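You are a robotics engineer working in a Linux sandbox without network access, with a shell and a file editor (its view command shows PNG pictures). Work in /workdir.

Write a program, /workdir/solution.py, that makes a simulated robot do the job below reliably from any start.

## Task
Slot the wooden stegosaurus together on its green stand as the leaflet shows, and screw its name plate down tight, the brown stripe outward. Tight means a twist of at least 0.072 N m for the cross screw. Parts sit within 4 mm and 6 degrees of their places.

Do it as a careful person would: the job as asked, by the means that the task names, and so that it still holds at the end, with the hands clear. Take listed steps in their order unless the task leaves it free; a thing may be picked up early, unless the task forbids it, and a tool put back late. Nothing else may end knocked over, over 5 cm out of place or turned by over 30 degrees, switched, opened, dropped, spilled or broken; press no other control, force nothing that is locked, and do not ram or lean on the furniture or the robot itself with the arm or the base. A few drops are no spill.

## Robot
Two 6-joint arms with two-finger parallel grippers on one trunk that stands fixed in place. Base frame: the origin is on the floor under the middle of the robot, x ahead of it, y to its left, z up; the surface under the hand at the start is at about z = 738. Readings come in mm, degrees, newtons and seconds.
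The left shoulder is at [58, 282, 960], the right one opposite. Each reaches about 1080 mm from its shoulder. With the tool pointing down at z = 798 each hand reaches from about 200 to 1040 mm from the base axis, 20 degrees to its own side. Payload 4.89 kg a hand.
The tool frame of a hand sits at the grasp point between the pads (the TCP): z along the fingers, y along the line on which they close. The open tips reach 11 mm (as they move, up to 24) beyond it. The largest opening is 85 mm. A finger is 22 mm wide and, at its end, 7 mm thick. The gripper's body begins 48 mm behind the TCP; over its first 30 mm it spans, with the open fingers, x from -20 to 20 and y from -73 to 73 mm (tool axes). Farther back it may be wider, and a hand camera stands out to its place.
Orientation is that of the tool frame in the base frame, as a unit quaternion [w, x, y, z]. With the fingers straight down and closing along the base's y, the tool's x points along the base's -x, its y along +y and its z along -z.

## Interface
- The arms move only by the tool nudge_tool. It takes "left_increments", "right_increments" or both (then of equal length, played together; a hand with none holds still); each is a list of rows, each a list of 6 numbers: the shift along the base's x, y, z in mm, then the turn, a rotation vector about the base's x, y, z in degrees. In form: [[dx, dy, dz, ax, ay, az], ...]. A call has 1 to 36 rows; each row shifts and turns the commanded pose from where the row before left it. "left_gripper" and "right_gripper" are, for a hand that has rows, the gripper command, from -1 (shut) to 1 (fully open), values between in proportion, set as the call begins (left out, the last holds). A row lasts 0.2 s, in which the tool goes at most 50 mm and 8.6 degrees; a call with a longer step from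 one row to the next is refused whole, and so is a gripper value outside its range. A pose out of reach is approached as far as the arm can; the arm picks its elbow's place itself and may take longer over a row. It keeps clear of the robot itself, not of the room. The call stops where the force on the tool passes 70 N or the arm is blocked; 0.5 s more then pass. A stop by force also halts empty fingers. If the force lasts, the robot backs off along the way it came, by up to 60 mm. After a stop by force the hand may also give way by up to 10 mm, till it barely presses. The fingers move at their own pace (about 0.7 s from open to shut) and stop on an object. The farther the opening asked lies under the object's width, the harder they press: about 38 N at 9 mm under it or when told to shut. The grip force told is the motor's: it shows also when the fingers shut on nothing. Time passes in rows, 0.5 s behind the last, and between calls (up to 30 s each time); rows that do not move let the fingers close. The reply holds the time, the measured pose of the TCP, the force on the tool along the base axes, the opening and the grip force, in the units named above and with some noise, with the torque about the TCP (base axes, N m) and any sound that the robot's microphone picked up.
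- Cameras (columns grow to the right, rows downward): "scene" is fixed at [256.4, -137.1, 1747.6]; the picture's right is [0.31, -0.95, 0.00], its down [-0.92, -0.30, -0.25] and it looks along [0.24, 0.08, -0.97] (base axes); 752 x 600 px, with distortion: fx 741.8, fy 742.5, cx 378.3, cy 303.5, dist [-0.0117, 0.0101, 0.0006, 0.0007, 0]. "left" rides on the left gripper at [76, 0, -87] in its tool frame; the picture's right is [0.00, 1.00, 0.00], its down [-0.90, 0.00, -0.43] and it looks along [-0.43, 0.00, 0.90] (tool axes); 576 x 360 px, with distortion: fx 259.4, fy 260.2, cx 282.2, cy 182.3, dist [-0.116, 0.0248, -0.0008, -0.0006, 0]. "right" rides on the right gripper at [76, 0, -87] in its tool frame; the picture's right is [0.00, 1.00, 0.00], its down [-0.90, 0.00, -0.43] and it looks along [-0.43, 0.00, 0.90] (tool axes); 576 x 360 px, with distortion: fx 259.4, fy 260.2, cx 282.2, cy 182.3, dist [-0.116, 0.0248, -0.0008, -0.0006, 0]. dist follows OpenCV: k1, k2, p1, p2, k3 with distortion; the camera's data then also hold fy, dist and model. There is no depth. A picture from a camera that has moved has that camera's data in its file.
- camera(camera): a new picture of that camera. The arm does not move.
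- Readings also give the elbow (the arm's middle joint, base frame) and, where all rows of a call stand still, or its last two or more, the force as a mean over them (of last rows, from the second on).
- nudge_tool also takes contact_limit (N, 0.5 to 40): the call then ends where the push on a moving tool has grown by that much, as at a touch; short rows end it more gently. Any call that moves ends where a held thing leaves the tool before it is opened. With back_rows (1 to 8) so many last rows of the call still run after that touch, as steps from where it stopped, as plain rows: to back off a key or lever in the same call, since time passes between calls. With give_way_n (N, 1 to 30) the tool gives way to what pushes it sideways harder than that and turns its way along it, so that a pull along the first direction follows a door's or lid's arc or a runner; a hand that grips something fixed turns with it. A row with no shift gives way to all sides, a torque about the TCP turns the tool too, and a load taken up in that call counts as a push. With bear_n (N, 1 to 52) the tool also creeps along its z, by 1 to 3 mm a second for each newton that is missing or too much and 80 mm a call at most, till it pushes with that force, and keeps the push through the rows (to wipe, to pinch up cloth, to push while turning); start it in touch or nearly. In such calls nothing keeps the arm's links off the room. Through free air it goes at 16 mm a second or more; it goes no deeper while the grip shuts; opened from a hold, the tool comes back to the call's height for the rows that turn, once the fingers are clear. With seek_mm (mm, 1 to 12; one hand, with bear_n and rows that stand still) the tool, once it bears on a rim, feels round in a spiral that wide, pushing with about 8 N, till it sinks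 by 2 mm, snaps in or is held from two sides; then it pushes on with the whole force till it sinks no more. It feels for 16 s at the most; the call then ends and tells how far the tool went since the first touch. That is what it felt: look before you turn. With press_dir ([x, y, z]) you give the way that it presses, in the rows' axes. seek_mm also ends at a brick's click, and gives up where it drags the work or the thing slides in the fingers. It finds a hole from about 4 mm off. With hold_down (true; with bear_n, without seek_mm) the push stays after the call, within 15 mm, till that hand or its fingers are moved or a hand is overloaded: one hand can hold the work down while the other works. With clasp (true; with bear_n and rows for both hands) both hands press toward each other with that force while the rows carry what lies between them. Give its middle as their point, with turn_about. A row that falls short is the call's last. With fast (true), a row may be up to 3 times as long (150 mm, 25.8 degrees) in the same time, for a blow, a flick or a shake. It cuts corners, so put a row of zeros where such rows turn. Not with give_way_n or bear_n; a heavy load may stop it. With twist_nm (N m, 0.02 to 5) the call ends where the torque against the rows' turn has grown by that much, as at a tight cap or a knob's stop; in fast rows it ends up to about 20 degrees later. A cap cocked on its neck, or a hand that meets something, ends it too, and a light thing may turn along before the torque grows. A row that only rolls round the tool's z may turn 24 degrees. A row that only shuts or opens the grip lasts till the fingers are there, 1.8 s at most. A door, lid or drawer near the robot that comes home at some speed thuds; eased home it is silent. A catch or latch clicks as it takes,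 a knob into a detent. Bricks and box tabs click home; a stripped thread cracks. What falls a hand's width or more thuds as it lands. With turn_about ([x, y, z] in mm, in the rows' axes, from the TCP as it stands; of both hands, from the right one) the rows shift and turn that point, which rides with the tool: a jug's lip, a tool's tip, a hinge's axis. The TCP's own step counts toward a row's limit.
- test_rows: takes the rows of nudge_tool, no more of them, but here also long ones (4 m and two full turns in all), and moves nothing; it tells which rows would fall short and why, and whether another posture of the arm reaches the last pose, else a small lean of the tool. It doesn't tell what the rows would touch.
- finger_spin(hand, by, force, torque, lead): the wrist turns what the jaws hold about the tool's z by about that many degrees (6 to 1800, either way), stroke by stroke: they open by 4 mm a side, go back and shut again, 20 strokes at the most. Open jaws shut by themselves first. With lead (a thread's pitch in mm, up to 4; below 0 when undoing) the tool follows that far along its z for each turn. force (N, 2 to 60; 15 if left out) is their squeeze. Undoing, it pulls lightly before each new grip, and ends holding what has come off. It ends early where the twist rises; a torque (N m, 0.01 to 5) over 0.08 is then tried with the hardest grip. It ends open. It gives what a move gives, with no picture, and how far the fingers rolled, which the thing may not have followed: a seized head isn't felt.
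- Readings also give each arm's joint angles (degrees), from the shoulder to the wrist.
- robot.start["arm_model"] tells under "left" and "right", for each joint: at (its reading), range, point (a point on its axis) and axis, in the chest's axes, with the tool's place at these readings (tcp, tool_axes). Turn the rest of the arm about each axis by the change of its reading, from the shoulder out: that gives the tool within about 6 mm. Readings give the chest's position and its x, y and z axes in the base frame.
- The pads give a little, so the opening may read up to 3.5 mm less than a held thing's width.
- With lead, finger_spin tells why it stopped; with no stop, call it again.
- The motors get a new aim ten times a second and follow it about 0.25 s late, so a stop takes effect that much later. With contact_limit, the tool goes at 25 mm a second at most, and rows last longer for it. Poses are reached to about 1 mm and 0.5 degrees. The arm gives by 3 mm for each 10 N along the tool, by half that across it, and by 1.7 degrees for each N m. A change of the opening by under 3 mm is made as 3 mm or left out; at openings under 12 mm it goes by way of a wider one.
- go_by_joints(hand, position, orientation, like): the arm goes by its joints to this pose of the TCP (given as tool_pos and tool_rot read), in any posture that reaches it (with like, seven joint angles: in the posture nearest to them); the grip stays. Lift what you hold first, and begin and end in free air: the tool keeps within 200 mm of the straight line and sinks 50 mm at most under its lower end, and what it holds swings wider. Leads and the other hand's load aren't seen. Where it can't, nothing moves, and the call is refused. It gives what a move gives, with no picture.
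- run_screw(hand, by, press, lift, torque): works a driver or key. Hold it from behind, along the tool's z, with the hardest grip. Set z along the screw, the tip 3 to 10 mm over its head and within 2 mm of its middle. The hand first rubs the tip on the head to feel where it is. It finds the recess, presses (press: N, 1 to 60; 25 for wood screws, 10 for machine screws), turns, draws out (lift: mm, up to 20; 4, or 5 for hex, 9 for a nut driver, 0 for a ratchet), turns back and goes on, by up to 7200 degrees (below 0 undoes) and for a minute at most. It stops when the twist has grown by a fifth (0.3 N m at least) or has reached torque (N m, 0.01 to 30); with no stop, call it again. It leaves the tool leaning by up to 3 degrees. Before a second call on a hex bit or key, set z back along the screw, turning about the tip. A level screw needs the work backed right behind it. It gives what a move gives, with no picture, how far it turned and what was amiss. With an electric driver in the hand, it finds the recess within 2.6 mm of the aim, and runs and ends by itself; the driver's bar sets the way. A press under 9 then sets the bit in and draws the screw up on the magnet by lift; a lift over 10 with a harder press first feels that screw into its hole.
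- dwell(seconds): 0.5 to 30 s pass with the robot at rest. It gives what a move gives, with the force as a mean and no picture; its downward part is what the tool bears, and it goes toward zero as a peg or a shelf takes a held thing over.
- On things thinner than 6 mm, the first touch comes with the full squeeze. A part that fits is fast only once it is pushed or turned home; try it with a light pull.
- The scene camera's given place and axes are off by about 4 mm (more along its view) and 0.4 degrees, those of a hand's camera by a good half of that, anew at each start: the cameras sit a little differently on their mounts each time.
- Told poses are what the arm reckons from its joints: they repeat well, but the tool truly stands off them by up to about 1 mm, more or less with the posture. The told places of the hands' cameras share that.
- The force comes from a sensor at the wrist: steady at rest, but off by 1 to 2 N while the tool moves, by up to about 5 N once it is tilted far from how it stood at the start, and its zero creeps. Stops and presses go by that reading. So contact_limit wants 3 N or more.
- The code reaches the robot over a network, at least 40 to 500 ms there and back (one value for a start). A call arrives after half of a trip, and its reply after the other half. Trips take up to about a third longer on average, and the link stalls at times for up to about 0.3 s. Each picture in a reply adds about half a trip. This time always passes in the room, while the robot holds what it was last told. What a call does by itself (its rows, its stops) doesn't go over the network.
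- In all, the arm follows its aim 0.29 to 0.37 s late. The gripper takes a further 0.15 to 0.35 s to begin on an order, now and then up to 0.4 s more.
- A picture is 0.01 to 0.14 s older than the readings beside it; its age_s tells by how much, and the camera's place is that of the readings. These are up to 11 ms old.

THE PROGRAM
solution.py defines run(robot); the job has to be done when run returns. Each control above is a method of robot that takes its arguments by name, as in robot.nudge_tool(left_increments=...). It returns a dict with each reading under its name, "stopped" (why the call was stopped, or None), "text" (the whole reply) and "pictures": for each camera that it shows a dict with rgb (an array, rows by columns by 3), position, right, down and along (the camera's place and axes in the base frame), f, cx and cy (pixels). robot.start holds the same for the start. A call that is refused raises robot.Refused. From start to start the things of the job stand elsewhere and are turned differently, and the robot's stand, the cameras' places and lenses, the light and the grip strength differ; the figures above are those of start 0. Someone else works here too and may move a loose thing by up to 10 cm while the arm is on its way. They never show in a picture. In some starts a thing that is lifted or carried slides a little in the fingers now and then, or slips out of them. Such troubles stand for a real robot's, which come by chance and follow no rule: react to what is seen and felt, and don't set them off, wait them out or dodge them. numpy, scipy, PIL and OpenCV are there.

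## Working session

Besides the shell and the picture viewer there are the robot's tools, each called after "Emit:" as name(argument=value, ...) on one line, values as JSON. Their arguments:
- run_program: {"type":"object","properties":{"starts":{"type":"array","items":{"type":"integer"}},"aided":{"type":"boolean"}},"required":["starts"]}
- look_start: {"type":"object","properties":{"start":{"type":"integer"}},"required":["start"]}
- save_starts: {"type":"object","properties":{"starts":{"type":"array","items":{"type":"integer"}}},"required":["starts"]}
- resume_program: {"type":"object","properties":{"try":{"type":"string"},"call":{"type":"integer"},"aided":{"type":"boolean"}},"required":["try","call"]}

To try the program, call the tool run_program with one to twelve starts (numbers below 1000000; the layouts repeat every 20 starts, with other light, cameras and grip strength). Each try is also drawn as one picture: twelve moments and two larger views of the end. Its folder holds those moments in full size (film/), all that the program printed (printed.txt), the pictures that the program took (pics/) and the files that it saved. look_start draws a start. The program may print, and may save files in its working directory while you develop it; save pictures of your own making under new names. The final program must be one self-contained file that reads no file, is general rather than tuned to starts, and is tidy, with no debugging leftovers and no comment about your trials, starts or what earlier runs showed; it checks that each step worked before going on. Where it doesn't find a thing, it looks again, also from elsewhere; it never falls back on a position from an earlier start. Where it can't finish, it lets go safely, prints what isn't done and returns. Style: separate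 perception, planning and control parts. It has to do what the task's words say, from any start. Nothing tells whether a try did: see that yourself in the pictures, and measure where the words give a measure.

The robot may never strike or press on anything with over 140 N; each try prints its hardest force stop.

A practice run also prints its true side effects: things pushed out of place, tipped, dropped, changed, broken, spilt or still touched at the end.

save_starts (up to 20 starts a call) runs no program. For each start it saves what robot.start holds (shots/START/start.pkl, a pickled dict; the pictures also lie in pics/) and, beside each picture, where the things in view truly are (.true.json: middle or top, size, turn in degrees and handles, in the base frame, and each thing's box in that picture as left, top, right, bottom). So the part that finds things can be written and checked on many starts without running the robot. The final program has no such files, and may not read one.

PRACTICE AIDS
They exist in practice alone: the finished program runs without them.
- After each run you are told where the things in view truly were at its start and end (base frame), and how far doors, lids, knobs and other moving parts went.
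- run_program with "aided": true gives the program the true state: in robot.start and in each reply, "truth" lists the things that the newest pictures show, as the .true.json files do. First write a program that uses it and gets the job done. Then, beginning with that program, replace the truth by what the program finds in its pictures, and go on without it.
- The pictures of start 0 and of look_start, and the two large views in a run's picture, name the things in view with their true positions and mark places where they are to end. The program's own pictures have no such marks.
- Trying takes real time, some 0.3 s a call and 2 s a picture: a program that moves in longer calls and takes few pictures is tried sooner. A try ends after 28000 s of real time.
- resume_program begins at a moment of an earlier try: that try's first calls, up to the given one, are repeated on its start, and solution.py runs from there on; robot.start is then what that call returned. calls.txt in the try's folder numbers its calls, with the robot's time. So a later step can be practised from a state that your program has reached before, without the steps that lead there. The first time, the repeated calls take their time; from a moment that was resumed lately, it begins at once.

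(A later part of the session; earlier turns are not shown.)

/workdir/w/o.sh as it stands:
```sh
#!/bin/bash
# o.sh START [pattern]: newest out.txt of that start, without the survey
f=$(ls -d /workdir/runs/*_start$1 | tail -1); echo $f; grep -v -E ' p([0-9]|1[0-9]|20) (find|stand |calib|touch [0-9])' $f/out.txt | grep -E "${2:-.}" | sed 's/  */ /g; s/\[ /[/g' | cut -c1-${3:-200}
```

```bash
cd /workdir/w && ./o.sh 6 . 230 | cut -d' ' -f3- | head -120
```

```text
/workdir/runs/028_start6
c1 p0 plan backbone left [14.00 0.00 80.68 | 180.00 0.00 180.00] 0.00
c3 p1 hover backbone 0.60 [560.13 -26.22 752.14 | 0.04 0.08 -90.36] [0.10 -0.69 -0.00 | 0.04 0.08 -0.12]
c3 p1 TRUTH backbone [560 -40 793] y-90 t0 rel[-26. 123. 36.]
c6 p1 grasp backbone 4.90 5.00 [-0.1 -0.2 0.6]
c13 p3 sighted backbone [-0.00 0.05 0.99 | -0.11 -0.22 -0.12] [0.73 0.57 0.72 0.71 0.47 0.58 0.65 0.5 ] [-64.00 19.13 -12.21 | -0.02 -0.35 0.09] [64.12 19.18 -11.92 | -0.07 -0.26 -0.02]
c13 p3 TRUTH backbone [460 -88 869] y-86 t0 rel[13. 19. 112.]
c14 p3 hover [-1.26 0.06 18.89 | 0.28 -0.17 -0.15] [-0.1 0.5 2.4]
c16 p5 sighted backbone [0.39 -0.02 0.06 | 0.06 -0.03 0.12] [0.51 0.57 0.7 0.73 0.57 0.55 0.15 0.5 ] [-63.94 19.24 -12.16 | -0.04 -0.16 0.09] [64.38 19.10 -11.94 | -0.06 -1.92 -0.06]
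c16 p5 TRUTH backbone [460 -88 847] y-85 t0 rel[13. 19. 90.]
c18 p5 bridge [-0.95 0.05 10.50 | -0.16 -1.16 -0.05] [0.2 -1.6 1.3]
c20 p5 hover [-0.58 -0.73 17.83 | -0.03 -0.11 -0.06] [0.3 0.1 -2.3]
c22 p7 sighted backbone [0.06 -0.07 -0.21 | 0.16 -0.51 0.10] [0.72 0.55 0.68 0.72 0.58 0.57 0.22 0.47] [-63.90 19.23 -11.95 | -0.01 -0.92 0.25] [64.26 19.02 -11.85 | -0.07 -0.72 -0.07]
c22 p7 TRUTH backbone [459 -88 846] y-85 t1 rel[13. 19. 89.]
c24 p7 bridge [0.05 -0.63 9.71 | -0.25 -0.58 0.13] [0.3 -0.5 -1.7]
c26 p7 hover [-0.57 -0.78 18.76 | -0.06 0.06 0.12] [-0.2 0.2 -2.5]
c28 p9 sighted backbone [0.09 0.09 0.25 | -0.08 -0.01 -0.19] [0.55 0.56 0.71 0.76 0.6 0.56 0.17 0.49] [-63.72 19.25 -11.94 | 0.00 -3.39 0.28] [64.26 18.94 -11.78 | -0.08 -0.38 -0.03]
c28 p9 TRUTH backbone [458 -87 847] y-86 t0 rel[11. 18. 90.]
c30 p9 bridge [-1.26 0.04 6.15 | 0.03 0.22 -0.16] [0.1 1.4 2. ]
c31 p9 pressed [-1.10 0.45 0.29 | 0.11 -0.03 -0.17] [0.1 0.7 1.3]
c33 p11 sighted backbone [0.19 -0.09 -0.22 | 0.04 -0.01 0.18] [0.58 0.55 0.75 0.71 0.43 0.57 0. 0.54] [-63.99 19.24 -11.91 | -0.00 0.15 0.41] [64.28 18.93 -11.80 | -0.08 0.09 -0.15]
c33 p11 TRUTH backbone [459 -88 829] y-86 t0 rel[14. 19. 72.]
c33 p11 home [0.69 0.23 0.46 | 0.24 -0.01 -0.13] [0.1 0.7 1.3]
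c37 p13 seated backbone 0.60 [0.72 -0.03 0.41 | 0.16 -0.04 -0.17]
c37 p13 TRUTH backbone [459 -88 829] y-86 t0 rel[14. 19. 72.]
c37 p13 plan red rib right [0.00 0.00 84.42 | 180.00 0.00 -90.00] 0.50
c41 p14 hover red rib 0.81 [460.56 212.10 744.43 | -0.01 0.04 11.82] [0.16 0.09 0.00 | -0.01 0.04 -0.36]
c41 p14 TRUTH red rib [460 212 784] y12 t0 rel[-285. 46. 27.]
c44 p14 grasp red rib 5.20 5.00 [0.1 -0.1 0.1]
c51 p16 sighted red rib [-0.30 -0.05 0.76 | 0.64 0.09 -0.11] [0.78 0.78 0.73 0.72 0.63 0.7 ] [0.40 18.98 33.05 | 0.25 0.06 -0.13]
c51 p16 TRUTH red rib [456 -44 915] y-85 t0 rel[-30. 20. 158.]
c52 p16 hover [0.86 -0.19 20.66 | 0.08 -0.32 -0.04] [-0.3 1.5 2.2]
c54 p18 sighted red rib [-0.22 -0.05 -0.63 | 0.22 -0.04 -0.20] [0.78 0.72 0.78 0.7 0.57 0.59] [0.40 19.17 32.86 | 0.49 -0.04 -0.05]
c54 p18 TRUTH red rib [455 -43 867] y-85 t0 rel[-31. 19. 110.]
c56 p18 tap [-0.15 0.03 3.26 | 0.07 0.29 -0.22] [-0.6 -0.3 2.7]
c57 p18 pressed [-0.40 -0.07 -0.14 | 0.06 0.18 -0.22] [0. -0.2 1.9]
c59 p20 sighted red rib [0.41 0.33 0.31 | -0.08 -0.22 0.11] [0.77 0.56 0.79 0.66 0.57 0.67] [0.27 19.04 32.64 | 0.42 -0.16 -0.01]
c59 p20 TRUTH red rib [456 -42 847] y-85 t0 rel[-32. 20. 90.]
c59 p20 home [0.15 0.13 0.41 | 0.06 0.04 -0.13] [0. -0.2 1.9]
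c63 p22 seated red rib 0.64 [0.65 0.10 0.05 | 0.06 -0.39 -0.97]
c63 p22 TRUTH red rib [456 -42 847] y-85 t0 rel[-32. 20. 90.]
c63 p22 plan orange rib right [0.00 0.00 101.42 | 180.00 0.00 -90.00] 0.00
c65 p23 hover orange rib 0.48 [463.75 -327.44 744.81 | 0.01 -0.04 -174.17] [-0.20 -0.13 -0.01 | 0.01 -0.04 -0.13]
c65 p23 TRUTH range rib [464 -327 794] y6 t0 rel[252. 3. 37.]
c68 p23 grasp orange rib 4.90 5.00 [0. 0.2 0.3]
c74 p25 sighted orange rib [-0.07 0.15 0.33 | -0.06 0.04 -0.03] [0.04 0.59 0.72 0.63 0.6 0.52] [0.16 18.61 33.13 | -0.03 0.02 -0.02]
c74 p25 TRUTH range rib [458 -73 931] y94 t0 rel[-1. 19. 174.]
c75 p25 hover [-0.68 0.48 19.44 | 0.06 0.04 -0.47] [-0.2 -0.4 3.2]
c77 p27 sighted orange rib [-0.22 -0.22 -0.64 | -0.06 0.11 -0.08] [0.16 0.47 0.71 0.62 0.57 0.51] [0.04 18.88 32.89 | 0.17 -0.06 0.05]
c77 p27 TRUTH range rib [458 -74 872] y94 t0 rel[-0. 19. 115.]
c79 p27 tap [0.17 0.33 9.35 | 0.15 -0.32 0.42] [-0.3 -0.7 -2.2]
c81 p27 tap [-1.44 0.03 9.25 | -0.18 -0.08 -0.15] [0.2 -0.2 -1.5]
c83 p27 tap [-0.60 -0.64 9.35 | -0.07 -0.08 -0.15] [0.6 0.2 -0.4]
c85 p27 tap [-0.10 0.62 10.04 | -0.07 0.03 -0.15] [0.2 0.7 -0.1]
c87 p27 tap [-0.77 -0.22 9.55 | -0.07 -0.08 -0.15] [0. 0.6 -0.5]
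c89 p27 tap [0.70 -0.74 9.84 | -0.07 -0.08 -0.15] [0.4 1. 0.1]
c91 p27 hover [0.05 -0.28 17.54 | -0.07 -0.09 0.43] [0.3 -0.4 -3.2]
c93 p29 sighted orange rib [-0.25 -0.50 -0.65 | -0.53 0.12 -0.09] [0.07 0.4 0.69 0.68 0.24 0.09] [1.89 18.37 33.61 | -1.12 0.21 -0.14]
c93 p29 TRUTH range rib [457 -74 871] y95 t0 rel[5. 17. 114.]
c95 p29 tap [-1.13 -0.24 11.76 | -0.07 0.16 -0.04] [-0.1 0.3 -0.2]
c97 p29 tap [-1.61 1.10 11.59 | 0.06 0.49 0.08] [0.1 0. -0.4]
c99 p29 tap [-0.56 -0.63 10.55 | 0.02 -0.20 0.07] [0. -0.4 -0.7]
c101 p29 tap [0.92 0.92 8.19 | -0.07 0.16 -0.04] [-0.3 0.5 -2.3]
c103 p29 tap [-1.37 1.22 6.49 | 0.04 0.15 -0.04] [-0.3 0.1 0.2]
c104 p29 pressed [-0.23 1.57 -1.11 | 0.04 0.15 -0.04] [0.2 0.3 0.9]
c106 p31 sighted orange rib [0.46 0.00 -0.51 | -0.38 -0.25 0.14] [0.07 0.45 0.74 0.64 0.52 0.53] [-1.70 18.85 33.11 | 0.45 0.38 0.32]
c106 p31 TRUTH range rib [461 -70 854] y97 t0 rel[-3. 18. 97.]
c106 p31 home [-1.25 -1.11 -1.05 | -1.90 -0.22 0.71] [0.2 0.3 0.9]
c110 p33 seated orange rib 0.51 [-0.38 -0.59 0.23 | -1.30 -0.01 0.47]
c110 p33 TRUTH range rib [461 -70 854] y97 t0 rel[-2. 19. 97.]
c110 p33 plan yellow rib right [0.00 0.00 92.42 | 180.00 0.00 90.00] 0.00
c113 p34 hover yellow rib 0.66 [505.19 222.07 744.91 | -0.00 -0.02 -167.84] [0.14 0.02 -0.01 | -0.00 -0.02 -0.33]
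c113 p34 TRUTH ellow rib [505 222 789] y12 t0 rel[-288. 94. 32.]
c116 p34 grasp yellow rib 4.90 5.00 [0.5 0. -0.2]
c122 p36 sighted yellow rib [0.31 0.95 -0.09 | 0.22 -0.12 -0.17] [0.72 0.56 0.73 0.67 0.54 0.45] [-2.21 18.76 33.47 | 0.53 0.08 0.15]
c122 p36 TRUTH ellow rib [462 -102 928] y-84 t0 rel[30. 17. 171.]
c123 p36 hover [0.75 1.02 17.58 | 0.03 -0.08 -0.13] [-0.4 0.1 1.5]
c125 p38 sighted yellow rib [-0.25 0.03 0.17 | -0.42 0.16 0.08] [0.54 0.56 0.74 0.66 0.54 0.36] [-2.29 18.98 33.03 | 0.76 -0.07 0.23]
c125 p38 TRUTH ellow rib [463 -102 872] y-84 t1 rel[30. 18. 115.]
c127 p38 tap [0.42 0.50 3.25 | -0.19 -0.03 0.01] [0. -0.6 2. ]
c128 p38 pressed [0.50 0.97 0.56 | -0.54 -0.02 0.00] [0.7 0.6 1.5]
c130 p40 sighted yellow rib [-0.15 -0.92 0.06 | -0.58 0.08 0.02] [0.52 0.47 0.76 0.66 0.52 0.17] [-2.07 19.28 32.96 | 1.73 0.01 0.12]
c130 p40 TRUTH ellow rib [463 -102 854] y-84 t1 rel[30. 18. 97.]
c130 p40 home [0.40 0.05 0.37 | -0.17 0.15 0.09] [0.7 0.6 1.5]
c134 p42 seated yellow rib 0.54 [0.20 0.47 0.41 | 0.30 0.24 -0.38]
c134 p42 TRUTH ellow rib [463 -102 854] y-84 t1 rel[30. 18. 97.]
c134 p42 plan blue rib right [0.00 0.00 73.42 | 180.00 0.00 -90.00] 1.00
c137 p43 hover blue rib 0.81 [414.87 202.16 744.17 | -0.01 -0.03 12.40] [-1.01 0.29 0.02 | -0.01 -0.03 0.74]
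c137 p43 TRUTH blue rib [415 202 777] y12 t0 rel[-277. 2. 20.]
c140 p43 grasp blue rib 4.90 5.00 [-0.1 0.2 0.4]
c146 p45 sighted blue rib [-0.22 -0.11 0.25 | 0.17 0.07 -0.18] [0.72 0.67 0.79 0.69 0.56 0.52] [-2.37 19.03 32.37 | 1.34 0.07 0.29]
c146 p45 TRUTH blue rib [469 -165 895] y-84 t1 rel[93. 17. 138.]
c147 p45 hover [0.68 1.12 19.48 | 0.24 -0.32 -0.14] [-0.3 -0.4 2.7]
c149 p47 sighted blue rib [0.34 -0.08 0.33 | -0.02 -0.25 0.04] [0.72 0.66 0.78 0.67 0.53 0.55] [-2.43 18.82 32.58 | 0.53 0.24 0.42]
c149 p47 TRUTH blue rib [471 -166 858] y-84 t1 rel[95. 19. 101.]
c151 p47 tap [0.04 -0.05 3.21 | -0.10 0.07 0.27] [0.1 0.3 2.8]
c152 p47 pressed [0.63 0.28 -0.60 | -0.11 -0.04 0.27] [0.4 -0.2 1.5]
c154 p49 sighted blue rib [-0.20 -0.59 0.67 | -0.33 0.15 -0.07] [0.78 0.61 0.8 0.64 0.47 0.53] [-2.99 18.63 34.10 | 0.20 1.65 0.41]
c154 p49 TRUTH blue rib [471 -166 838] y-84 t0 rel[95. 19. 81.]
c154 p49 home [0.76 -0.26 0.85 | -0.08 -1.32 0.07] [0.4 -0.2 1.5]
c158 p51 seated blue rib 0.68 [0.01 -0.07 0.59 | 0.01 -1.10 -0.14]
c158 p51 TRUTH blue rib [471 -166 838] y-84 t1 rel[95. 19. 81.]
c158 p51 plan tail spikes right [0.00 -19.00 54.42 | 180.00 0.00 90.00] 0.83
c161 p52 hover tail spikes 0.72 [418.77 -331.61 744.23 | -0.01 -0.08 5.81] [0.90 0.52 -0.02 | -0.01 -0.08 -0.68]
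c161 p52 TRUTH ike piece [418 -332 769] y6 t0 rel[254. -51. 12.]
c164 p52 grasp tail spikes 4.90 5.00 [-0.7 0.2 0.1]
c170 p54 sighted tail spikes [0.01 -0.85 0.95 | -0.38 0.08 -0.12] [0.51 0.63 0.76 0.49 0.56 0.36] [-2.90 18.90 34.28 | 0.39 1.70 0.30]
c170 p54 TRUTH ike piece [475 -200 871] y96 t2 rel[129. 20. 114.]
c171 p54 hover [-1.59 -0.33 20.30 | -0.05 -0.11 0.26] [-0.4 -0.3 -1. ]
c173 p56 sighted tail spikes [0.15 -0.37 -0.44 | -0.92 -0.09 -0.05] [0.66 0.55 0.73 0.5 0.56 0.38] [-2.91 18.95 34.53 | 0.51 1.55 0.24]
c173 p56 TRUTH ike piece [474 -200 853] y96 t2 rel[129. 19. 96.]
c175 p56 tap [-1.09 0.17 14.05 | -0.03 -0.01 0.33] [-0.6 -0.8 0.4]
c177 p56 tap [-0.49 0.66 11.53 | 0.54 0.08 -0.13] [-0.3 -0.5 0.6]
c179 p56 tap [-0.24 -0.10 11.77 | 0.08 0.10 -0.13] [-0.5 0.3 0.1]
c181 p56 tap [-0.07 0.59 11.67 | 0.08 0.10 -0.13] [-0.7 0.6 0.3]
c183 p56 tap [-1.29 -0.39 11.09 | 0.08 0.10 -0.13] [-0.7 0.2 -0.2]
c185 p56 tap [0.80 -0.61 11.14 | 0.08 0.10 -0.13] [-0.7 -0.5 0.5]
c187 p56 hover [-0.29 0.39 18.14 | -0.04 0.11 -0.24] [-0.6 0.7 -1. ]
c189 p58 sighted tail spikes [-0.07 0.16 -0.17 | 0.29 -0.11 0.22] [0.72 0.58 0.69 0.52 0.52 0.33] [-2.05 19.50 36.45 | 0.06 0.96 0.74]
c189 p58 TRUTH ike piece [474 -199 851] y96 t2 rel[129. 19. 94.]
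```

```bash
cd /workdir/w && wc -l src/*.py && cat build.sh o.sh dev.py
```

```text
    15 src/00_head.py
    95 src/10_geom.py
   360 src/20_shapes.py
   274 src/30_vision.py
   363 src/35_search.py
    65 src/45_chain.py
   193 src/46_room.py
   206 src/47_plan.py
   148 src/50_control.py
   149 src/55_lookout.py
    65 src/60_job.py
   157 src/65_fitting.py
  2090 total
#!/bin/bash
# build.sh final | build.sh dev [extra.py]   (lines ending in "#DEV" exist only in dev builds)
cd /workdir/w
if [ "$1" = final ]; then cat src/*.py | grep -v '#DEV$' > ../solution.py; else cat src/*.py $2 dev.py > ../solution.py; fi
python -c "import ast;ast.parse(open('/workdir/solution.py').read())"; wc -l ../solution.py
#!/bin/bash
# o.sh START [pattern]: newest out.txt of that start, without the survey
f=$(ls -d /workdir/runs/*_start$1 | tail -1); echo $f; grep -v -E ' p([0-9]|1[0-9]|20) (find|stand |calib|touch [0-9])' $f/out.txt | grep -E "${2:-.}" | sed 's/  */ /g; s/\[ /[/g' | cut -c1-${3:-200}


# ---- development wrapper ----
import pickle, time, traceback
_LOG = []; _OUT = [None]; _LAST = {}; _TAG = ['']
np.set_printoptions(precision=2, suppress=True, linewidth=170)
def pp(T): return '[%.2f %.2f %.2f | %.2f %.2f %.2f]' % (*T[:3, 3], *Rotation.from_matrix(T[:3, :3]).as_euler('xyz', degrees=True))
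def note(*a):
    print('%6.1f c%d p%d' % (_LAST.get('t', 0), _Spy.n, len(_LOG)), *[pp(x) if isinstance(x, np.ndarray) and x.shape == (4, 4) else '%.2f' % x if isinstance(x, float) else x for x in a], file=_OUT[0], flush=True)
_TRUE = {'short legs': 'short leg', 'tall legs': 'tall leg', 'tail spikes': 'tail spike', 'screw 1': 'cross', 'screw 2': 'cross', 'backbone': 'dinosaur backbone'}
def note_truth(*names):
    T = [t for l in _LOG[-2:][::-1] if l['n'] >= _Spy.n - 1 for t in l['truth'] or [] if 'centre' in t]
    S = [t for t in T if t['name'] == 'dinosaur stand']; out = {}
    for t in T:
        if any(_TRUE.get(n, n) in t['name'] for n in names):
            rel = ' rel%s' % apply(inverse(shift(*S[0]['centre']) @ turn(z=S[0]['yaw']) @ shift(z=8)), t['centre']).round() if S and t['name'] != 'dinosaur stand' else ''
            out['%s %s y%d t%d%s' % (t['name'][-9:], np.int32(t['centre']), t['yaw'], t['tilt'], rel)] = 1
    if out: note('   TRUTH', '; '.join(out))
class _Spy:
    n = 0; world = None
    def __init__(s, r): s.r = r; s.start = r.start; s.Refused = r.Refused; _LAST.update({k: v for k, v in r.start.items() if k not in ('pictures', 'truth', 'arm_model')})
    def __getattr__(s, name):
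        def f(**k):
            d = getattr(s.r, name)(**k); _Spy.n += 1
            if name == 'camera':
                w = _Spy.world; pic = dict(d['pictures'][k['camera']])
                pic['rgb'] = cv2.imencode('.png', np.asarray(pic['rgb'], np.uint8))[1]
                _LOG.append(dict(tag=_TAG[0], h=k['camera'], pic=pic, st=dict(_LAST), truth=d.get('truth'), n=_Spy.n,
                                 corr={h.side: h.correction.copy() for h in w.hands} if w else None, table=w.table if w else None,
                                 bodies={n: b.pose.copy() for n, b in w.bodies.items()} if w else None,
                                 loads={h.side: (h.load.name, h.hold.copy()) for h in w.hands if h.load}, bench=w.bench, bases={n: b.base and b.base.name for n, b in w.bodies.items()}))
            elif 't' in d:
                _LAST.update({k: v for k, v in d.items() if k not in ('pictures', 'truth', 'text')})
                h = k.get('hand') or ('left' if 'left_increments' in k else 'right')
                print('c%d' % _Spy.n, name, h, {a: np.round(np.sum(b, 0), 1).tolist() + [len(b)] if 'incr' in a else b for a, b in k.items()}, d[h + '_tool_pos'], d[h + '_contact_force'], d[h + '_torque'], d[h + '_width'], d['stopped'], d.get('heard'), file=open('calls.log', 'a'))
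                ex = [l[:200] for l in d['text'].split('\n') if not l.startswith(('t:', 'left_', 'right_', 'chest')) and 'joints allow' not in l and 'as was asked' not in l]
                if ex: note('   >', name, {a: b for a, b in k.items() if 'incr' not in a}, ex)
            return d
        return f
def restore(robot, run, i):
    l = pickle.load(open('/workdir/runs/%s/log.pkl' % run, 'rb'))[i]
    st = pickle.load(open('/workdir/runs/%s/start.pkl' % run, 'rb')); robot.start = st; pickle.dump(st, open('start.pkl', 'wb'))
    rig = Rig(robot); w = rig.world; w.table = l['table']
    for n, T in l['bodies'].items(): w.bodies[n] = Body(n, shape_of(n), T)
    for n, b in l['bases'].items(): w.bodies[n].base = w.bodies.get(b)
    w.fence_off(); now = robot.dwell(seconds=0.5)
    for a in rig.arms:
        a.correction = l['corr'][a.side]
        if a.side in l['loads']: a.load, a.hold = w.bodies[l['loads'][a.side][0]], l['loads'][a.side][1]
        a.read(now); a.aim = a.pose
    return rig
_run = run
_World = World
class World(_World):
    def __init__(s, *a): super().__init__(*a); _Spy.world = s
def run(robot):
    _OUT[0] = open('out.txt', 'w'); t = time.process_time()
    pickle.dump(dict(robot.start), open('start.pkl', 'wb'))
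    try: _run(_Spy(robot))
    except Exception:
        note(traceback.format_exc()); print(traceback.format_exc()[-100:])
    finally:
        note('cpu', time.process_time() - t); pickle.dump(_LOG, open('log.pkl', 'wb'))
```

```bash
cd /workdir/w && cat src/00_head.py src/10_geom.py src/20_shapes.py
```

```text
"""Builds the wooden stegosaurus on its stand and screws its name plate down.

Parts of this file, in order: geometry, shapes, perception, planning, control, the job.
Lengths are in mm, angles in degrees and poses are 4 x 4 matrices in the base frame.
"""
import contextlib
import dataclasses
import functools
import itertools

import cv2
import numpy as np
from scipy.spatial.distance import cdist
from scipy.spatial.transform import Rotation


# ======================================================================================
# Geometry
# ======================================================================================

UP = np.array([0.0, 0.0, 1.0])


def shift(x=0.0, y=0.0, z=0.0):
    pose = np.eye(4)
    pose[:3, 3] = x, y, z
    return pose


def turn(x=0.0, y=0.0, z=0.0):
    """The turn by a rotation vector."""
    pose = np.eye(4)
    pose[:3, :3] = cv2.Rodrigues(np.radians(np.array([x, y, z], float)))[0]
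    return pose


def about(point, motion):
    """A motion carried out about a point instead of about the origin."""
    return shift(*point) @ motion @ shift(*np.negative(point))


def inverse(pose):
    result = np.eye(4)
    result[:3, :3] = pose[:3, :3].T
    result[:3, 3] = -pose[:3, :3].T @ pose[:3, 3]
    return result


def apply(pose, points):
    return np.asarray(points, float) @ pose[:3, :3].T + pose[:3, 3]


def norm(vectors):
    return np.linalg.norm(vectors, axis=-1)


def unit(vectors):
    vectors = np.asarray(vectors, float)
    return vectors / np.maximum(norm(vectors), 1e-9)[..., None]


def frame(origin, z, y):
    """The pose at origin with this z axis and a y axis as near to y as may be."""
    pose = shift(*origin)
    z = unit(z)
    x = unit(np.cross(y, z))
    pose[:3, :3] = np.c_[x, np.cross(z, x), z]
    return pose


def heading(degrees):
    return np.array([np.cos(np.radians(degrees)), np.sin(np.radians(degrees)), 0.0])


def bearing(vector):
    return float(np.degrees(np.arctan2(vector[1], vector[0])))


def angle_between(a, b):
    return float(np.degrees(np.arccos(np.clip(unit(a) @ unit(b), -1, 1))))


def rotation_between(start, end):
    """The rotation vector, in base axes, that turns one pose into the other."""
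    return Rotation.from_matrix(end[:3, :3] @ start[:3, :3].T).as_rotvec(degrees=True)


def gap(a, b):
    """The distance and the angle between two poses."""
    return float(norm(a[:3, 3] - b[:3, 3])), float(norm(rotation_between(a, b)))


def is_near(a, b, distance, angle):
    return bool(np.all(np.less(gap(a, b), (distance, angle))))


def blend(start, end, share):
    pose = turn(*rotation_between(start, end) * share) @ start
    pose[:3, 3] = start[:3, 3] + share * (end[:3, 3] - start[:3, 3])
    return pose


def raised(pose, height):
    return shift(z=height) @ pose


def pointing_down(position, yaw=0.0, pitch=0.0):
    """A tool pose; yaw is the way its camera faces, and pitch leans the fingers that way."""
    return shift(*position) @ turn(z=yaw) @ turn(y=180 - pitch)


# ======================================================================================
# Shapes: what the kit's parts, their holders and the hands look like
# ======================================================================================

# In a white-balanced picture: least and most hue, least and most saturation, least brightness.
COLOURS = {
    "green": (86, 114, 0.25, 1.0, 30),
    "teal": (148, 186, 0.25, 1.0, 20),
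    "blue": (200, 237, 0.25, 1.0, 20),
    "purple": (248, 302, 0.25, 1.0, 20),
    "red": (-7, 14, 0.50, 1.0, 30),
    "orange": (20, 32, 0.67, 1.0, 40),
    "yellow": (38, 56, 0.62, 1.0, 40),
    "ply": (30.5, 52, 0.30, 0.56, 40),
    "beech": (23.5, 31.5, 0.36, 0.60, 35),
    "cap": (15.5, 24.5, 0.48, 1.0, 50),
    "cream": (13, 55, 0.06, 0.22, 140),
    "white": (-40, 340, -1.0, 0.10, 175),
}
USUAL_TABLE = 738.0
BOARD = 5.0
NOTCH_WIDTH, NOTCH_DEPTH = 5.5, 12.0
ACROSS = frame([0, 0, 0], [1, 0, 0], UP)
ALONG = frame([0, 0, 0], [0, -1, 0], UP)


def rectangle(length, width, x=0.0, y=0.0, radius=0.0):
    corners = []
    for quarter, (sx, sy) in enumerate(((1, 1), (-1, 1), (-1, -1), (1, -1))):
        middle = np.array([x + sx * (length / 2 - radius), y + sy * (width / 2 - radius)])
        for angle in np.linspace(0, 90, 5 if radius else 1):
            corners.append(middle + radius * heading(90 * quarter + angle)[:2])
    return np.array(corners)


def circle(diameter, x=0.0, y=0.0, sides=16):
    return np.array([heading(360 * i / sides)[:2] * diameter / 2 + (x, y) for i in range(sides)])


def mirrored(half):
    return np.array(list(half) + [(-x, y) for x, y in half[::-1] if x], float)


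def counterclockwise(outline):
    outline = np.asarray(outline, float)
    return outline if cv2.contourArea(outline.astype(np.float32), True) > 0 else outline[::-1]


class Block:
    """A box, or what an outline with holes cuts out of it along its z axis."""

    CELL = 0.25

    def __init__(self, pose, low, high, outlines=None):
        self.pose, self.low, self.high = pose, np.array(low, float), np.array(high, float)
        self.middle, self.radius = apply(pose, (self.low + self.high) / 2), norm(self.high - self.low) / 2
        self.mask = None
        if outlines is not None:
            columns, rows = np.ceil((self.high - self.low)[:2] / self.CELL).astype(int) + 1
            mask = np.zeros((rows, columns), np.uint8)
            cv2.fillPoly(mask, [np.int32(np.round((o - self.low[:2]) / self.CELL)) for o in outlines], 1)
            self.mask = cv2.erode(mask, np.ones((3, 3), np.uint8), borderValue=0) > 0

    def moved(self, pose):
        return Block(pose @ self.pose, self.low, self.high)

    def covers(self, local):
        cells = np.round((local[..., :2] - self.low[:2]) / self.CELL).astype(int)
        cells = np.clip(cells, 0, np.array(self.mask.shape[::-1]) - 1)
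        return self.mask[cells[..., 1], cells[..., 0]]

    def hides(self, points, eye, margin=-0.2):
        """Which of the points it hides from the eye, when it is larger by the margin."""
        back = inverse(self.pose)
        starts = apply(back, points)
        rays = apply(back, eye) - starts
        rays[np.abs(rays) < 1e-9] = 1e-9
        a, b = (self.low - margin - starts) / rays, (self.high + margin - starts) / rays
        enter, leave = np.maximum(np.minimum(a, b).max(1), 0), np.minimum(np.maximum(a, b).min(1), 1)
        hit = enter < leave
        if self.mask is not None and hit.any():
            shares = enter[hit, None] + (leave - enter)[hit, None] * np.linspace(0.05, 1, 16)
            hit[hit] = self.covers(starts[hit, None] + shares[..., None] * rays[hit, None]).any(1)
        return hit

    def distance(self, points):
        local = apply(inverse(self.pose), points)
        beyond = np.maximum(self.low - local, local - self.high)
        return norm(np.maximum(beyond, 0)) + np.minimum(beyond.max(1), 0)

    def skin(self, spacing):
        """Points all over its surface."""
        ticks = [np.linspace(a, b, int(np.ceil((b - a) / spacing)) + 1) for a, b in zip(self.low, self.high)]
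        points = np.stack(np.meshgrid(*ticks), -1).reshape(-1, 3)
        points = points[((points == self.low) | (points == self.high)).any(1)]
        return apply(self.pose, points if self.mask is None else points[self.covers(points)])


class Shape:
    """A rigid thing: blocks that fill it, and samples along its edges to match with pictures."""

    def __init__(self, colour=None, spacing=2.5):
        self.colour, self.spacing = colour, spacing
        self.blocks, self._samples = [], []

    def edge(self, pose, start, end, left, right, sharp=True, tinted=True):
        """An edge between two faces with these normals; one that isn't sharp shows only in outline."""
        start, end = np.asarray(start, float), np.asarray(end, float)
        count = max(1, round(float(norm(end - start)) / self.spacing))
        axes = np.array([unit(end - start), left, right]) @ pose[:3, :3].T
        for i in range(count):
            point = apply(pose, start + (end - start) * (i + 0.5) / count)
            self._samples.append(np.r_[point, axes.ravel(), sharp, tinted])

    def prism(self, outline, bottom, top, pose=np.eye(4), holes=()):
        loops = [counterclockwise(outline)] + [counterclockwise(hole)[::-1] for hole in holes]
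        self.blocks.append(Block(pose, [*loops[0].min(0), bottom], [*loops[0].max(0), top], loops))
        for loop in loops:
            ahead = np.roll(loop, -1, 0)
            normals = unit(np.c_[(ahead - loop)[:, ::-1] * (1, -1), np.zeros(len(loop))])
            for a, b, normal, before in zip(loop, ahead, normals, np.roll(normals, 1, 0)):
                self.edge(pose, [*a, top], [*b, top], UP, normal)
                self.edge(pose, [*a, bottom], [*b, bottom], -UP, normal)
                if np.cross(before, normal)[2] > 0:
                    self.edge(pose, [*a, bottom], [*a, top], before, normal, before @ normal < 0.7)
        return self

    def turned(self, section, profile, tinted=lambda z: True):
        """A smooth body round the z axis: its section, scaled by each (z, scale) of the profile."""
        rings = np.array([np.c_[section * scale, np.full(len(section), z)] for z, scale in profile])
        ahead = np.roll(rings, -1, 1)
        sides = unit(np.cross(ahead[:-1] - rings[:-1], rings[1:] - rings[:-1]))
        faces = np.concatenate([np.broadcast_to(-UP, sides[:1].shape), sides, np.broadcast_to(UP, sides[:1].shape)])
        for i, j in np.ndindex(rings.shape[:2]):
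            z = profile[i][0]
            sharp = faces[i, j] @ faces[i + 1, j] < 0.5 or tinted(z - 0.1) != tinted(z + 0.1)
            self.edge(np.eye(4), rings[i, j], ahead[i, j], faces[i, j], faces[i + 1, j], sharp, tinted(z))
            if i < len(sides):
                self.edge(np.eye(4), rings[i, j], rings[i + 1, j], sides[i, j - 1], sides[i, j], False, tinted(z + 0.1))
        for (bottom, a), (top, b) in zip(profile, profile[1:]):
            if top > bottom + 0.5:
                inner = section * min(a, b)
                self.blocks.append(Block(np.eye(4), [*inner.min(0), bottom], [*inner.max(0), top], [inner]))
        return self

    def mark(self, outline, z, pose=np.eye(4)):
        """An outline that is drawn on a face, or the rim of a blind hole in it."""
        for a, b in zip(outline, np.roll(outline, -1, 0)):
            self.edge(pose, [*a, z], [*b, z], UP, UP)
        return self

    def done(self):
        samples = np.array(self._samples)
        self.points, self.tangents, self.left, self.right = np.split(samples[:, :12], 4, axis=1)
        self.sharp, self.tinted = samples[:, 12] > 0, samples[:, 13] > 0
        self.box = Block(np.eye(4), self.points.min(0), self.points.max(0))
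        self.middle = (self.box.low + self.box.high) / 2
        self.radius = float(norm(self.points - self.middle).max())
        self.faces = np.vstack([block.skin(max(2.0, self.radius / 12)) for block in self.blocks])
        cloud = np.vstack([self.points, self.faces])
        self.cloud = cloud[np.unique(np.round(cloud / 4), axis=0, return_index=True)[1]]
        return self


class Body:
    """A shape at a pose, and the body that it sits in, if any. Of a lost one, that is where it was last."""

    def __init__(self, name, shape, pose):
        self.name, self.shape, self.pose, self.base, self.lost = name, shape, pose, None, False

    @property
    def middle(self):
        return apply(self.pose, self.shape.middle)

    @property
    def cloud(self):
        return apply(self.pose, self.shape.cloud)


def notch(mouth, depth):
    """One side of a notch, from its mouth to its end."""
    half = NOTCH_WIDTH / 2
    return [(half + 1.2, mouth), (half, mouth + np.sign(depth) * 2.5), (half, mouth + depth)]


def flat_part(colour, half_outline):
    return Shape(colour).prism(mirrored(half_outline), -BOARD / 2, BOARD / 2, ACROSS).done()


def leg_shape(height):
    return flat_part("ply", [(0, height - 28), (8, height - 32), (13, 30), (13, 0), (27, 0), (27, 16), (24, 30),
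                             (27, height - 24), (22, height - 7), (12, height), *notch(height, -NOTCH_DEPTH)])


def rib_shape(colour, half, arch, height):
    waist = arch + 23
    return flat_part(colour, [(3, height), (15, waist + 0.4 * (height - waist)), (9, waist), (0.58 * half, arch + 17),
                              (half - 3, arch + 3), (half, 0.55 * arch), (half, 0), (half - 9, 0),
                              (half - 12, 0.7 * arch), (7, arch), *notch(arch, NOTCH_DEPTH)])


BACK_LINE = {-121: 22.5, -110: 26, -90: 42, -64: 59, -32: 72.7, 0: 79, 32: 79.6, 64: 72.5, 96: 59.5, 128: 45.4, 162: 31}
BELLY_LINE = {-135: 0, -110: 2.5, -90: 8, -64: 15.6, -32: 27.5, 0: 33.5, 32: 34.5, 64: 32.4, 96: 25, 128: 17, 162: 22}
NECK_X, NECK_TOP, SOCKET_X, SOCKET_DEPTH = -128.0, 41.0, 11.5, 12.0


def backbone_shape():
    def notched(line, places, depth):
        outline = []
        for x, z in line.items():
            if x not in places:
                outline.append((x, z))
                continue
            for side in (-1, 1):
                rim = np.interp(x + side * 3.5, list(line), list(line.values()))
                wall = notch(rim, z + depth - rim)[::-side]
                outline += [(x + side * offset, height) for offset, height in wall]
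        return outline

    neck = [(NECK_X - 7, NECK_TOP - 1), (NECK_X - 6, NECK_TOP), (NECK_X + 6, NECK_TOP), (NECK_X + 7, NECK_TOP - 1)]
    back = notched(BACK_LINE, (-32, 0, 32, 96, 128), -NOTCH_DEPTH)
    belly = notched(BELLY_LINE, (-64, 64), NOTCH_DEPTH)
    return Shape("ply", 3.0).prism(neck + back + belly[::-1], -BOARD / 2, BOARD / 2, ALONG).done()


def head_shape():
    side = [(23, 2), (21, 0), (-21, 0), (-23, 3), (-23, 10), (-21, 12.5), (-4, 20), (8, 23), (20, 22), (23, 19)]
    shape = Shape("teal", 2.0).prism(side, -11, 11, ALONG)
    return shape.mark(circle(9, 6, 14), 11, ALONG).mark(circle(9, -6, 14), 11, turn(z=180) @ ALONG).done()


STAND_LENGTH, STAND_WIDTH, STAND_HEIGHT = 200.0, 122.0, 16.0
SLOT_X, SLOT_Y, SLOT_DEPTH = 64.0, 19.0, 12.0
HOLE_X, HOLE_Y, PLATE_HEIGHT, STRIPE_Y = 38.0, -43.0, 4.0, 7.5


def stand_shape():
    holes = [rectangle(5.5, 55, side * SLOT_X, SLOT_Y) for side in (-1, 1)]
    holes += [circle(5.5, side * HOLE_X, HOLE_Y) for side in (-1, 1)]
    return Shape("green", 4.0).prism(rectangle(STAND_LENGTH, STAND_WIDTH, radius=13), -STAND_HEIGHT, 0, holes=holes).done()


def plate_shape():
    shape = Shape("cream").prism(rectangle(96, 22), 0, PLATE_HEIGHT, holes=[circle(6, x) for x in (-HOLE_X, HOLE_X)])
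    return shape.mark(rectangle(92, 4, 0, -STRIPE_Y), PLATE_HEIGHT).done()


SCREW_LENGTH, SHANK_LENGTH, SCREW_HEAD = 16.0, 12.0, 9.0
DRIVER_LENGTH = 96.0


def screw_shape():
    profile = [(0, 3.6), (0.7, 4.8), (SHANK_LENGTH, 4.8), (SHANK_LENGTH, SCREW_HEAD), (15, SCREW_HEAD), (SCREW_LENGTH, 7)]
    return Shape(None, 1.0).turned(circle(1), profile).done()


def with_blade(shape):
    return shape.turned(circle(1, sides=12), [(0, 1), (4, 5), (43, 5)], lambda z: False).done()


def driver_shape():
    section = circle(2, sides=24)
    section = section / (np.abs(section) ** 2.55).sum(1, keepdims=True) ** (1 / 2.55) * (0.487, 0.513)
    handle = [(43.2, 22.6), (46.2, 27.1), (56, 25.2), (62, 29.7), (70, 32.1), (80, 33.2), (87.5, 33.4), (92.3, 29), (95, 17),
              (DRIVER_LENGTH, 8)]
    return with_blade(Shape("cap", 2.0).turned(section, handle, lambda z: z < 56 or z > 87.5))


RACK_PITCH, RACK_FLOOR, REST_FLOOR, PLATE_X, PLATE_SHELF = 46.0, 4.0, 12.0, -96.6, 20.0
DRIVER_X, DRIVER_FLOOR, DRIVER_RIM = 111.0, 3.0, 35.2
SPARE_HOLES = (8.3, 48.3)
RACKS = {"long rack": ("yellow rib", "red rib", "blue rib", "tall legs"), "short rack": ("orange rib", "tail spikes", "short legs")}
RACKED = {part: rack for rack, parts in RACKS.items() for part in parts}
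HOLDERS = {**RACKED, "backbone": "backbone rest", "name plate": "fittings stand", "screwdriver": "fittings stand"}


def rack_shape(slots):
    return Shape("beech", 5.0).prism(rectangle(RACK_PITCH * slots - 16, 74, radius=5), 0, 14).done()


def rest_shape():
    shape = Shape("beech", 5.0).prism(rectangle(170, 50), 0, 6)
    return shape.prism(rectangle(12, 22, -SLOT_X), 6, 44).prism(rectangle(12, 22, SLOT_X), 6, 61).done()


def fittings_shape():
    shape = Shape("beech", 4.0).prism(rectangle(89, 46, -91.5), 0, 4).prism(rectangle(130, 46, 18.3, radius=4), 0, 12)
    for x, y in itertools.product((-121.6, -71.6), (-15.7, 15.7)):
        shape.prism(rectangle(8, 8, x, y), 4, 21)
    for x in SPARE_HOLES:
        shape.mark(circle(5, x), 12)
    return shape.prism(rectangle(50, 50, DRIVER_X, radius=4), 0, DRIVER_RIM).mark(circle(7, DRIVER_X), DRIVER_RIM).done()


def leaflet_shape():
    return Shape("white", 12.0).prism(rectangle(420, 327, 0, 163.5), -2, 0, turn(x=54)).done()


SHAPES = {
    "stand": stand_shape(),
    "name plate": plate_shape(),
    "screw": screw_shape(),
    "screwdriver": driver_shape(),
    "short legs": leg_shape(84.0),
    "tall legs": leg_shape(100.8),
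    "backbone": backbone_shape(),
    "red rib": rib_shape("red", 26, 30, 78),
    "orange rib": rib_shape("orange", 29, 40, 98),
    "yellow rib": rib_shape("yellow", 29, 35, 89),
    "blue rib": rib_shape("blue", 22, 18, 64),
    "tail spikes": flat_part("purple", [(0, 24), (6, 24.5), (22.5, 48), (27, 46), (15, 17), (14, 0), *notch(0, NOTCH_DEPTH)]),
    "head": head_shape(),
    **{name: rack_shape(len(parts)) for name, parts in RACKS.items()},
    "backbone rest": rest_shape(),
    "fittings stand": fittings_shape(),
    "leaflet": leaflet_shape(),
}


def shape_of(name):
    return SHAPES[name.rstrip(" 0123456789")]


FULL_OPENING, FINGER_WIDTH = 85.0, 22.0


def finger_reach(opening):
    """How far the finger tips stand beyond the TCP: they swing forward as they close."""
    return float(np.sqrt(57.5 ** 2 - (opening / 2 - 5.6) ** 2) - 33.0)


def bar(start, end, width, depth):
    """A block from one point to another, that wide along x and that deep across."""
    start, end = np.asarray(start, float), np.asarray(end, float)
    pose = frame(start, end - start, np.cross(end - start, [1, 1e-3, 0]))
    return Block(pose, [-width / 2, -depth / 2, -depth / 2], [width / 2, depth / 2, norm(end - start) + depth / 2])


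@functools.cache
def hand_blocks(opening):
    """The gripper in its tool frame: the two pads first, the camera last."""
    tip, inner = finger_reach(opening), opening / 2
    knuckle, heel = (0, inner + 7.6, tip - 44.5), (0, inner + 25.6, tip - 51)
    crank = (0, np.interp(opening, [0, 22, 50, 85], [54, 60, 64, 64]), np.interp(opening, [0, 85], [-62, -87]))
    finger = [Block(np.eye(4), [-11, inner, tip - 37.5], [11, inner + 7, tip]),
              Block(np.eye(4), [-8, inner + 7, tip - 42], [8, inner + 13, tip - 6]),
              bar(knuckle, heel, 28, 13), bar(knuckle, (0, 13.2, -77.5), 39, 13), bar(heel, crank, 28, 14)]
    blocks = [block.moved(side) for block in finger for side in (np.eye(4), turn(z=180))]
    return blocks + [Block(np.eye(4), [-19, -38, -102], [19, 38, -48]),
                     Block(np.eye(4), [-10, -crank[1], -92], [10, crank[1], crank[2]]),
                     Block(np.eye(4), [-39, -39, -300], [39, 39, -100]),
                     Block(np.eye(4), [-59, -20, -122], [-25, 20, -78]),
                     Block(np.eye(4), [39, -15, -126], [99, 15, -82])]


@functools.cache
def hand_skin(opening):
    """Points all over the gripper but for its pads."""
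    return np.vstack([block.skin(14) for block in hand_blocks(opening)[2:]])
```

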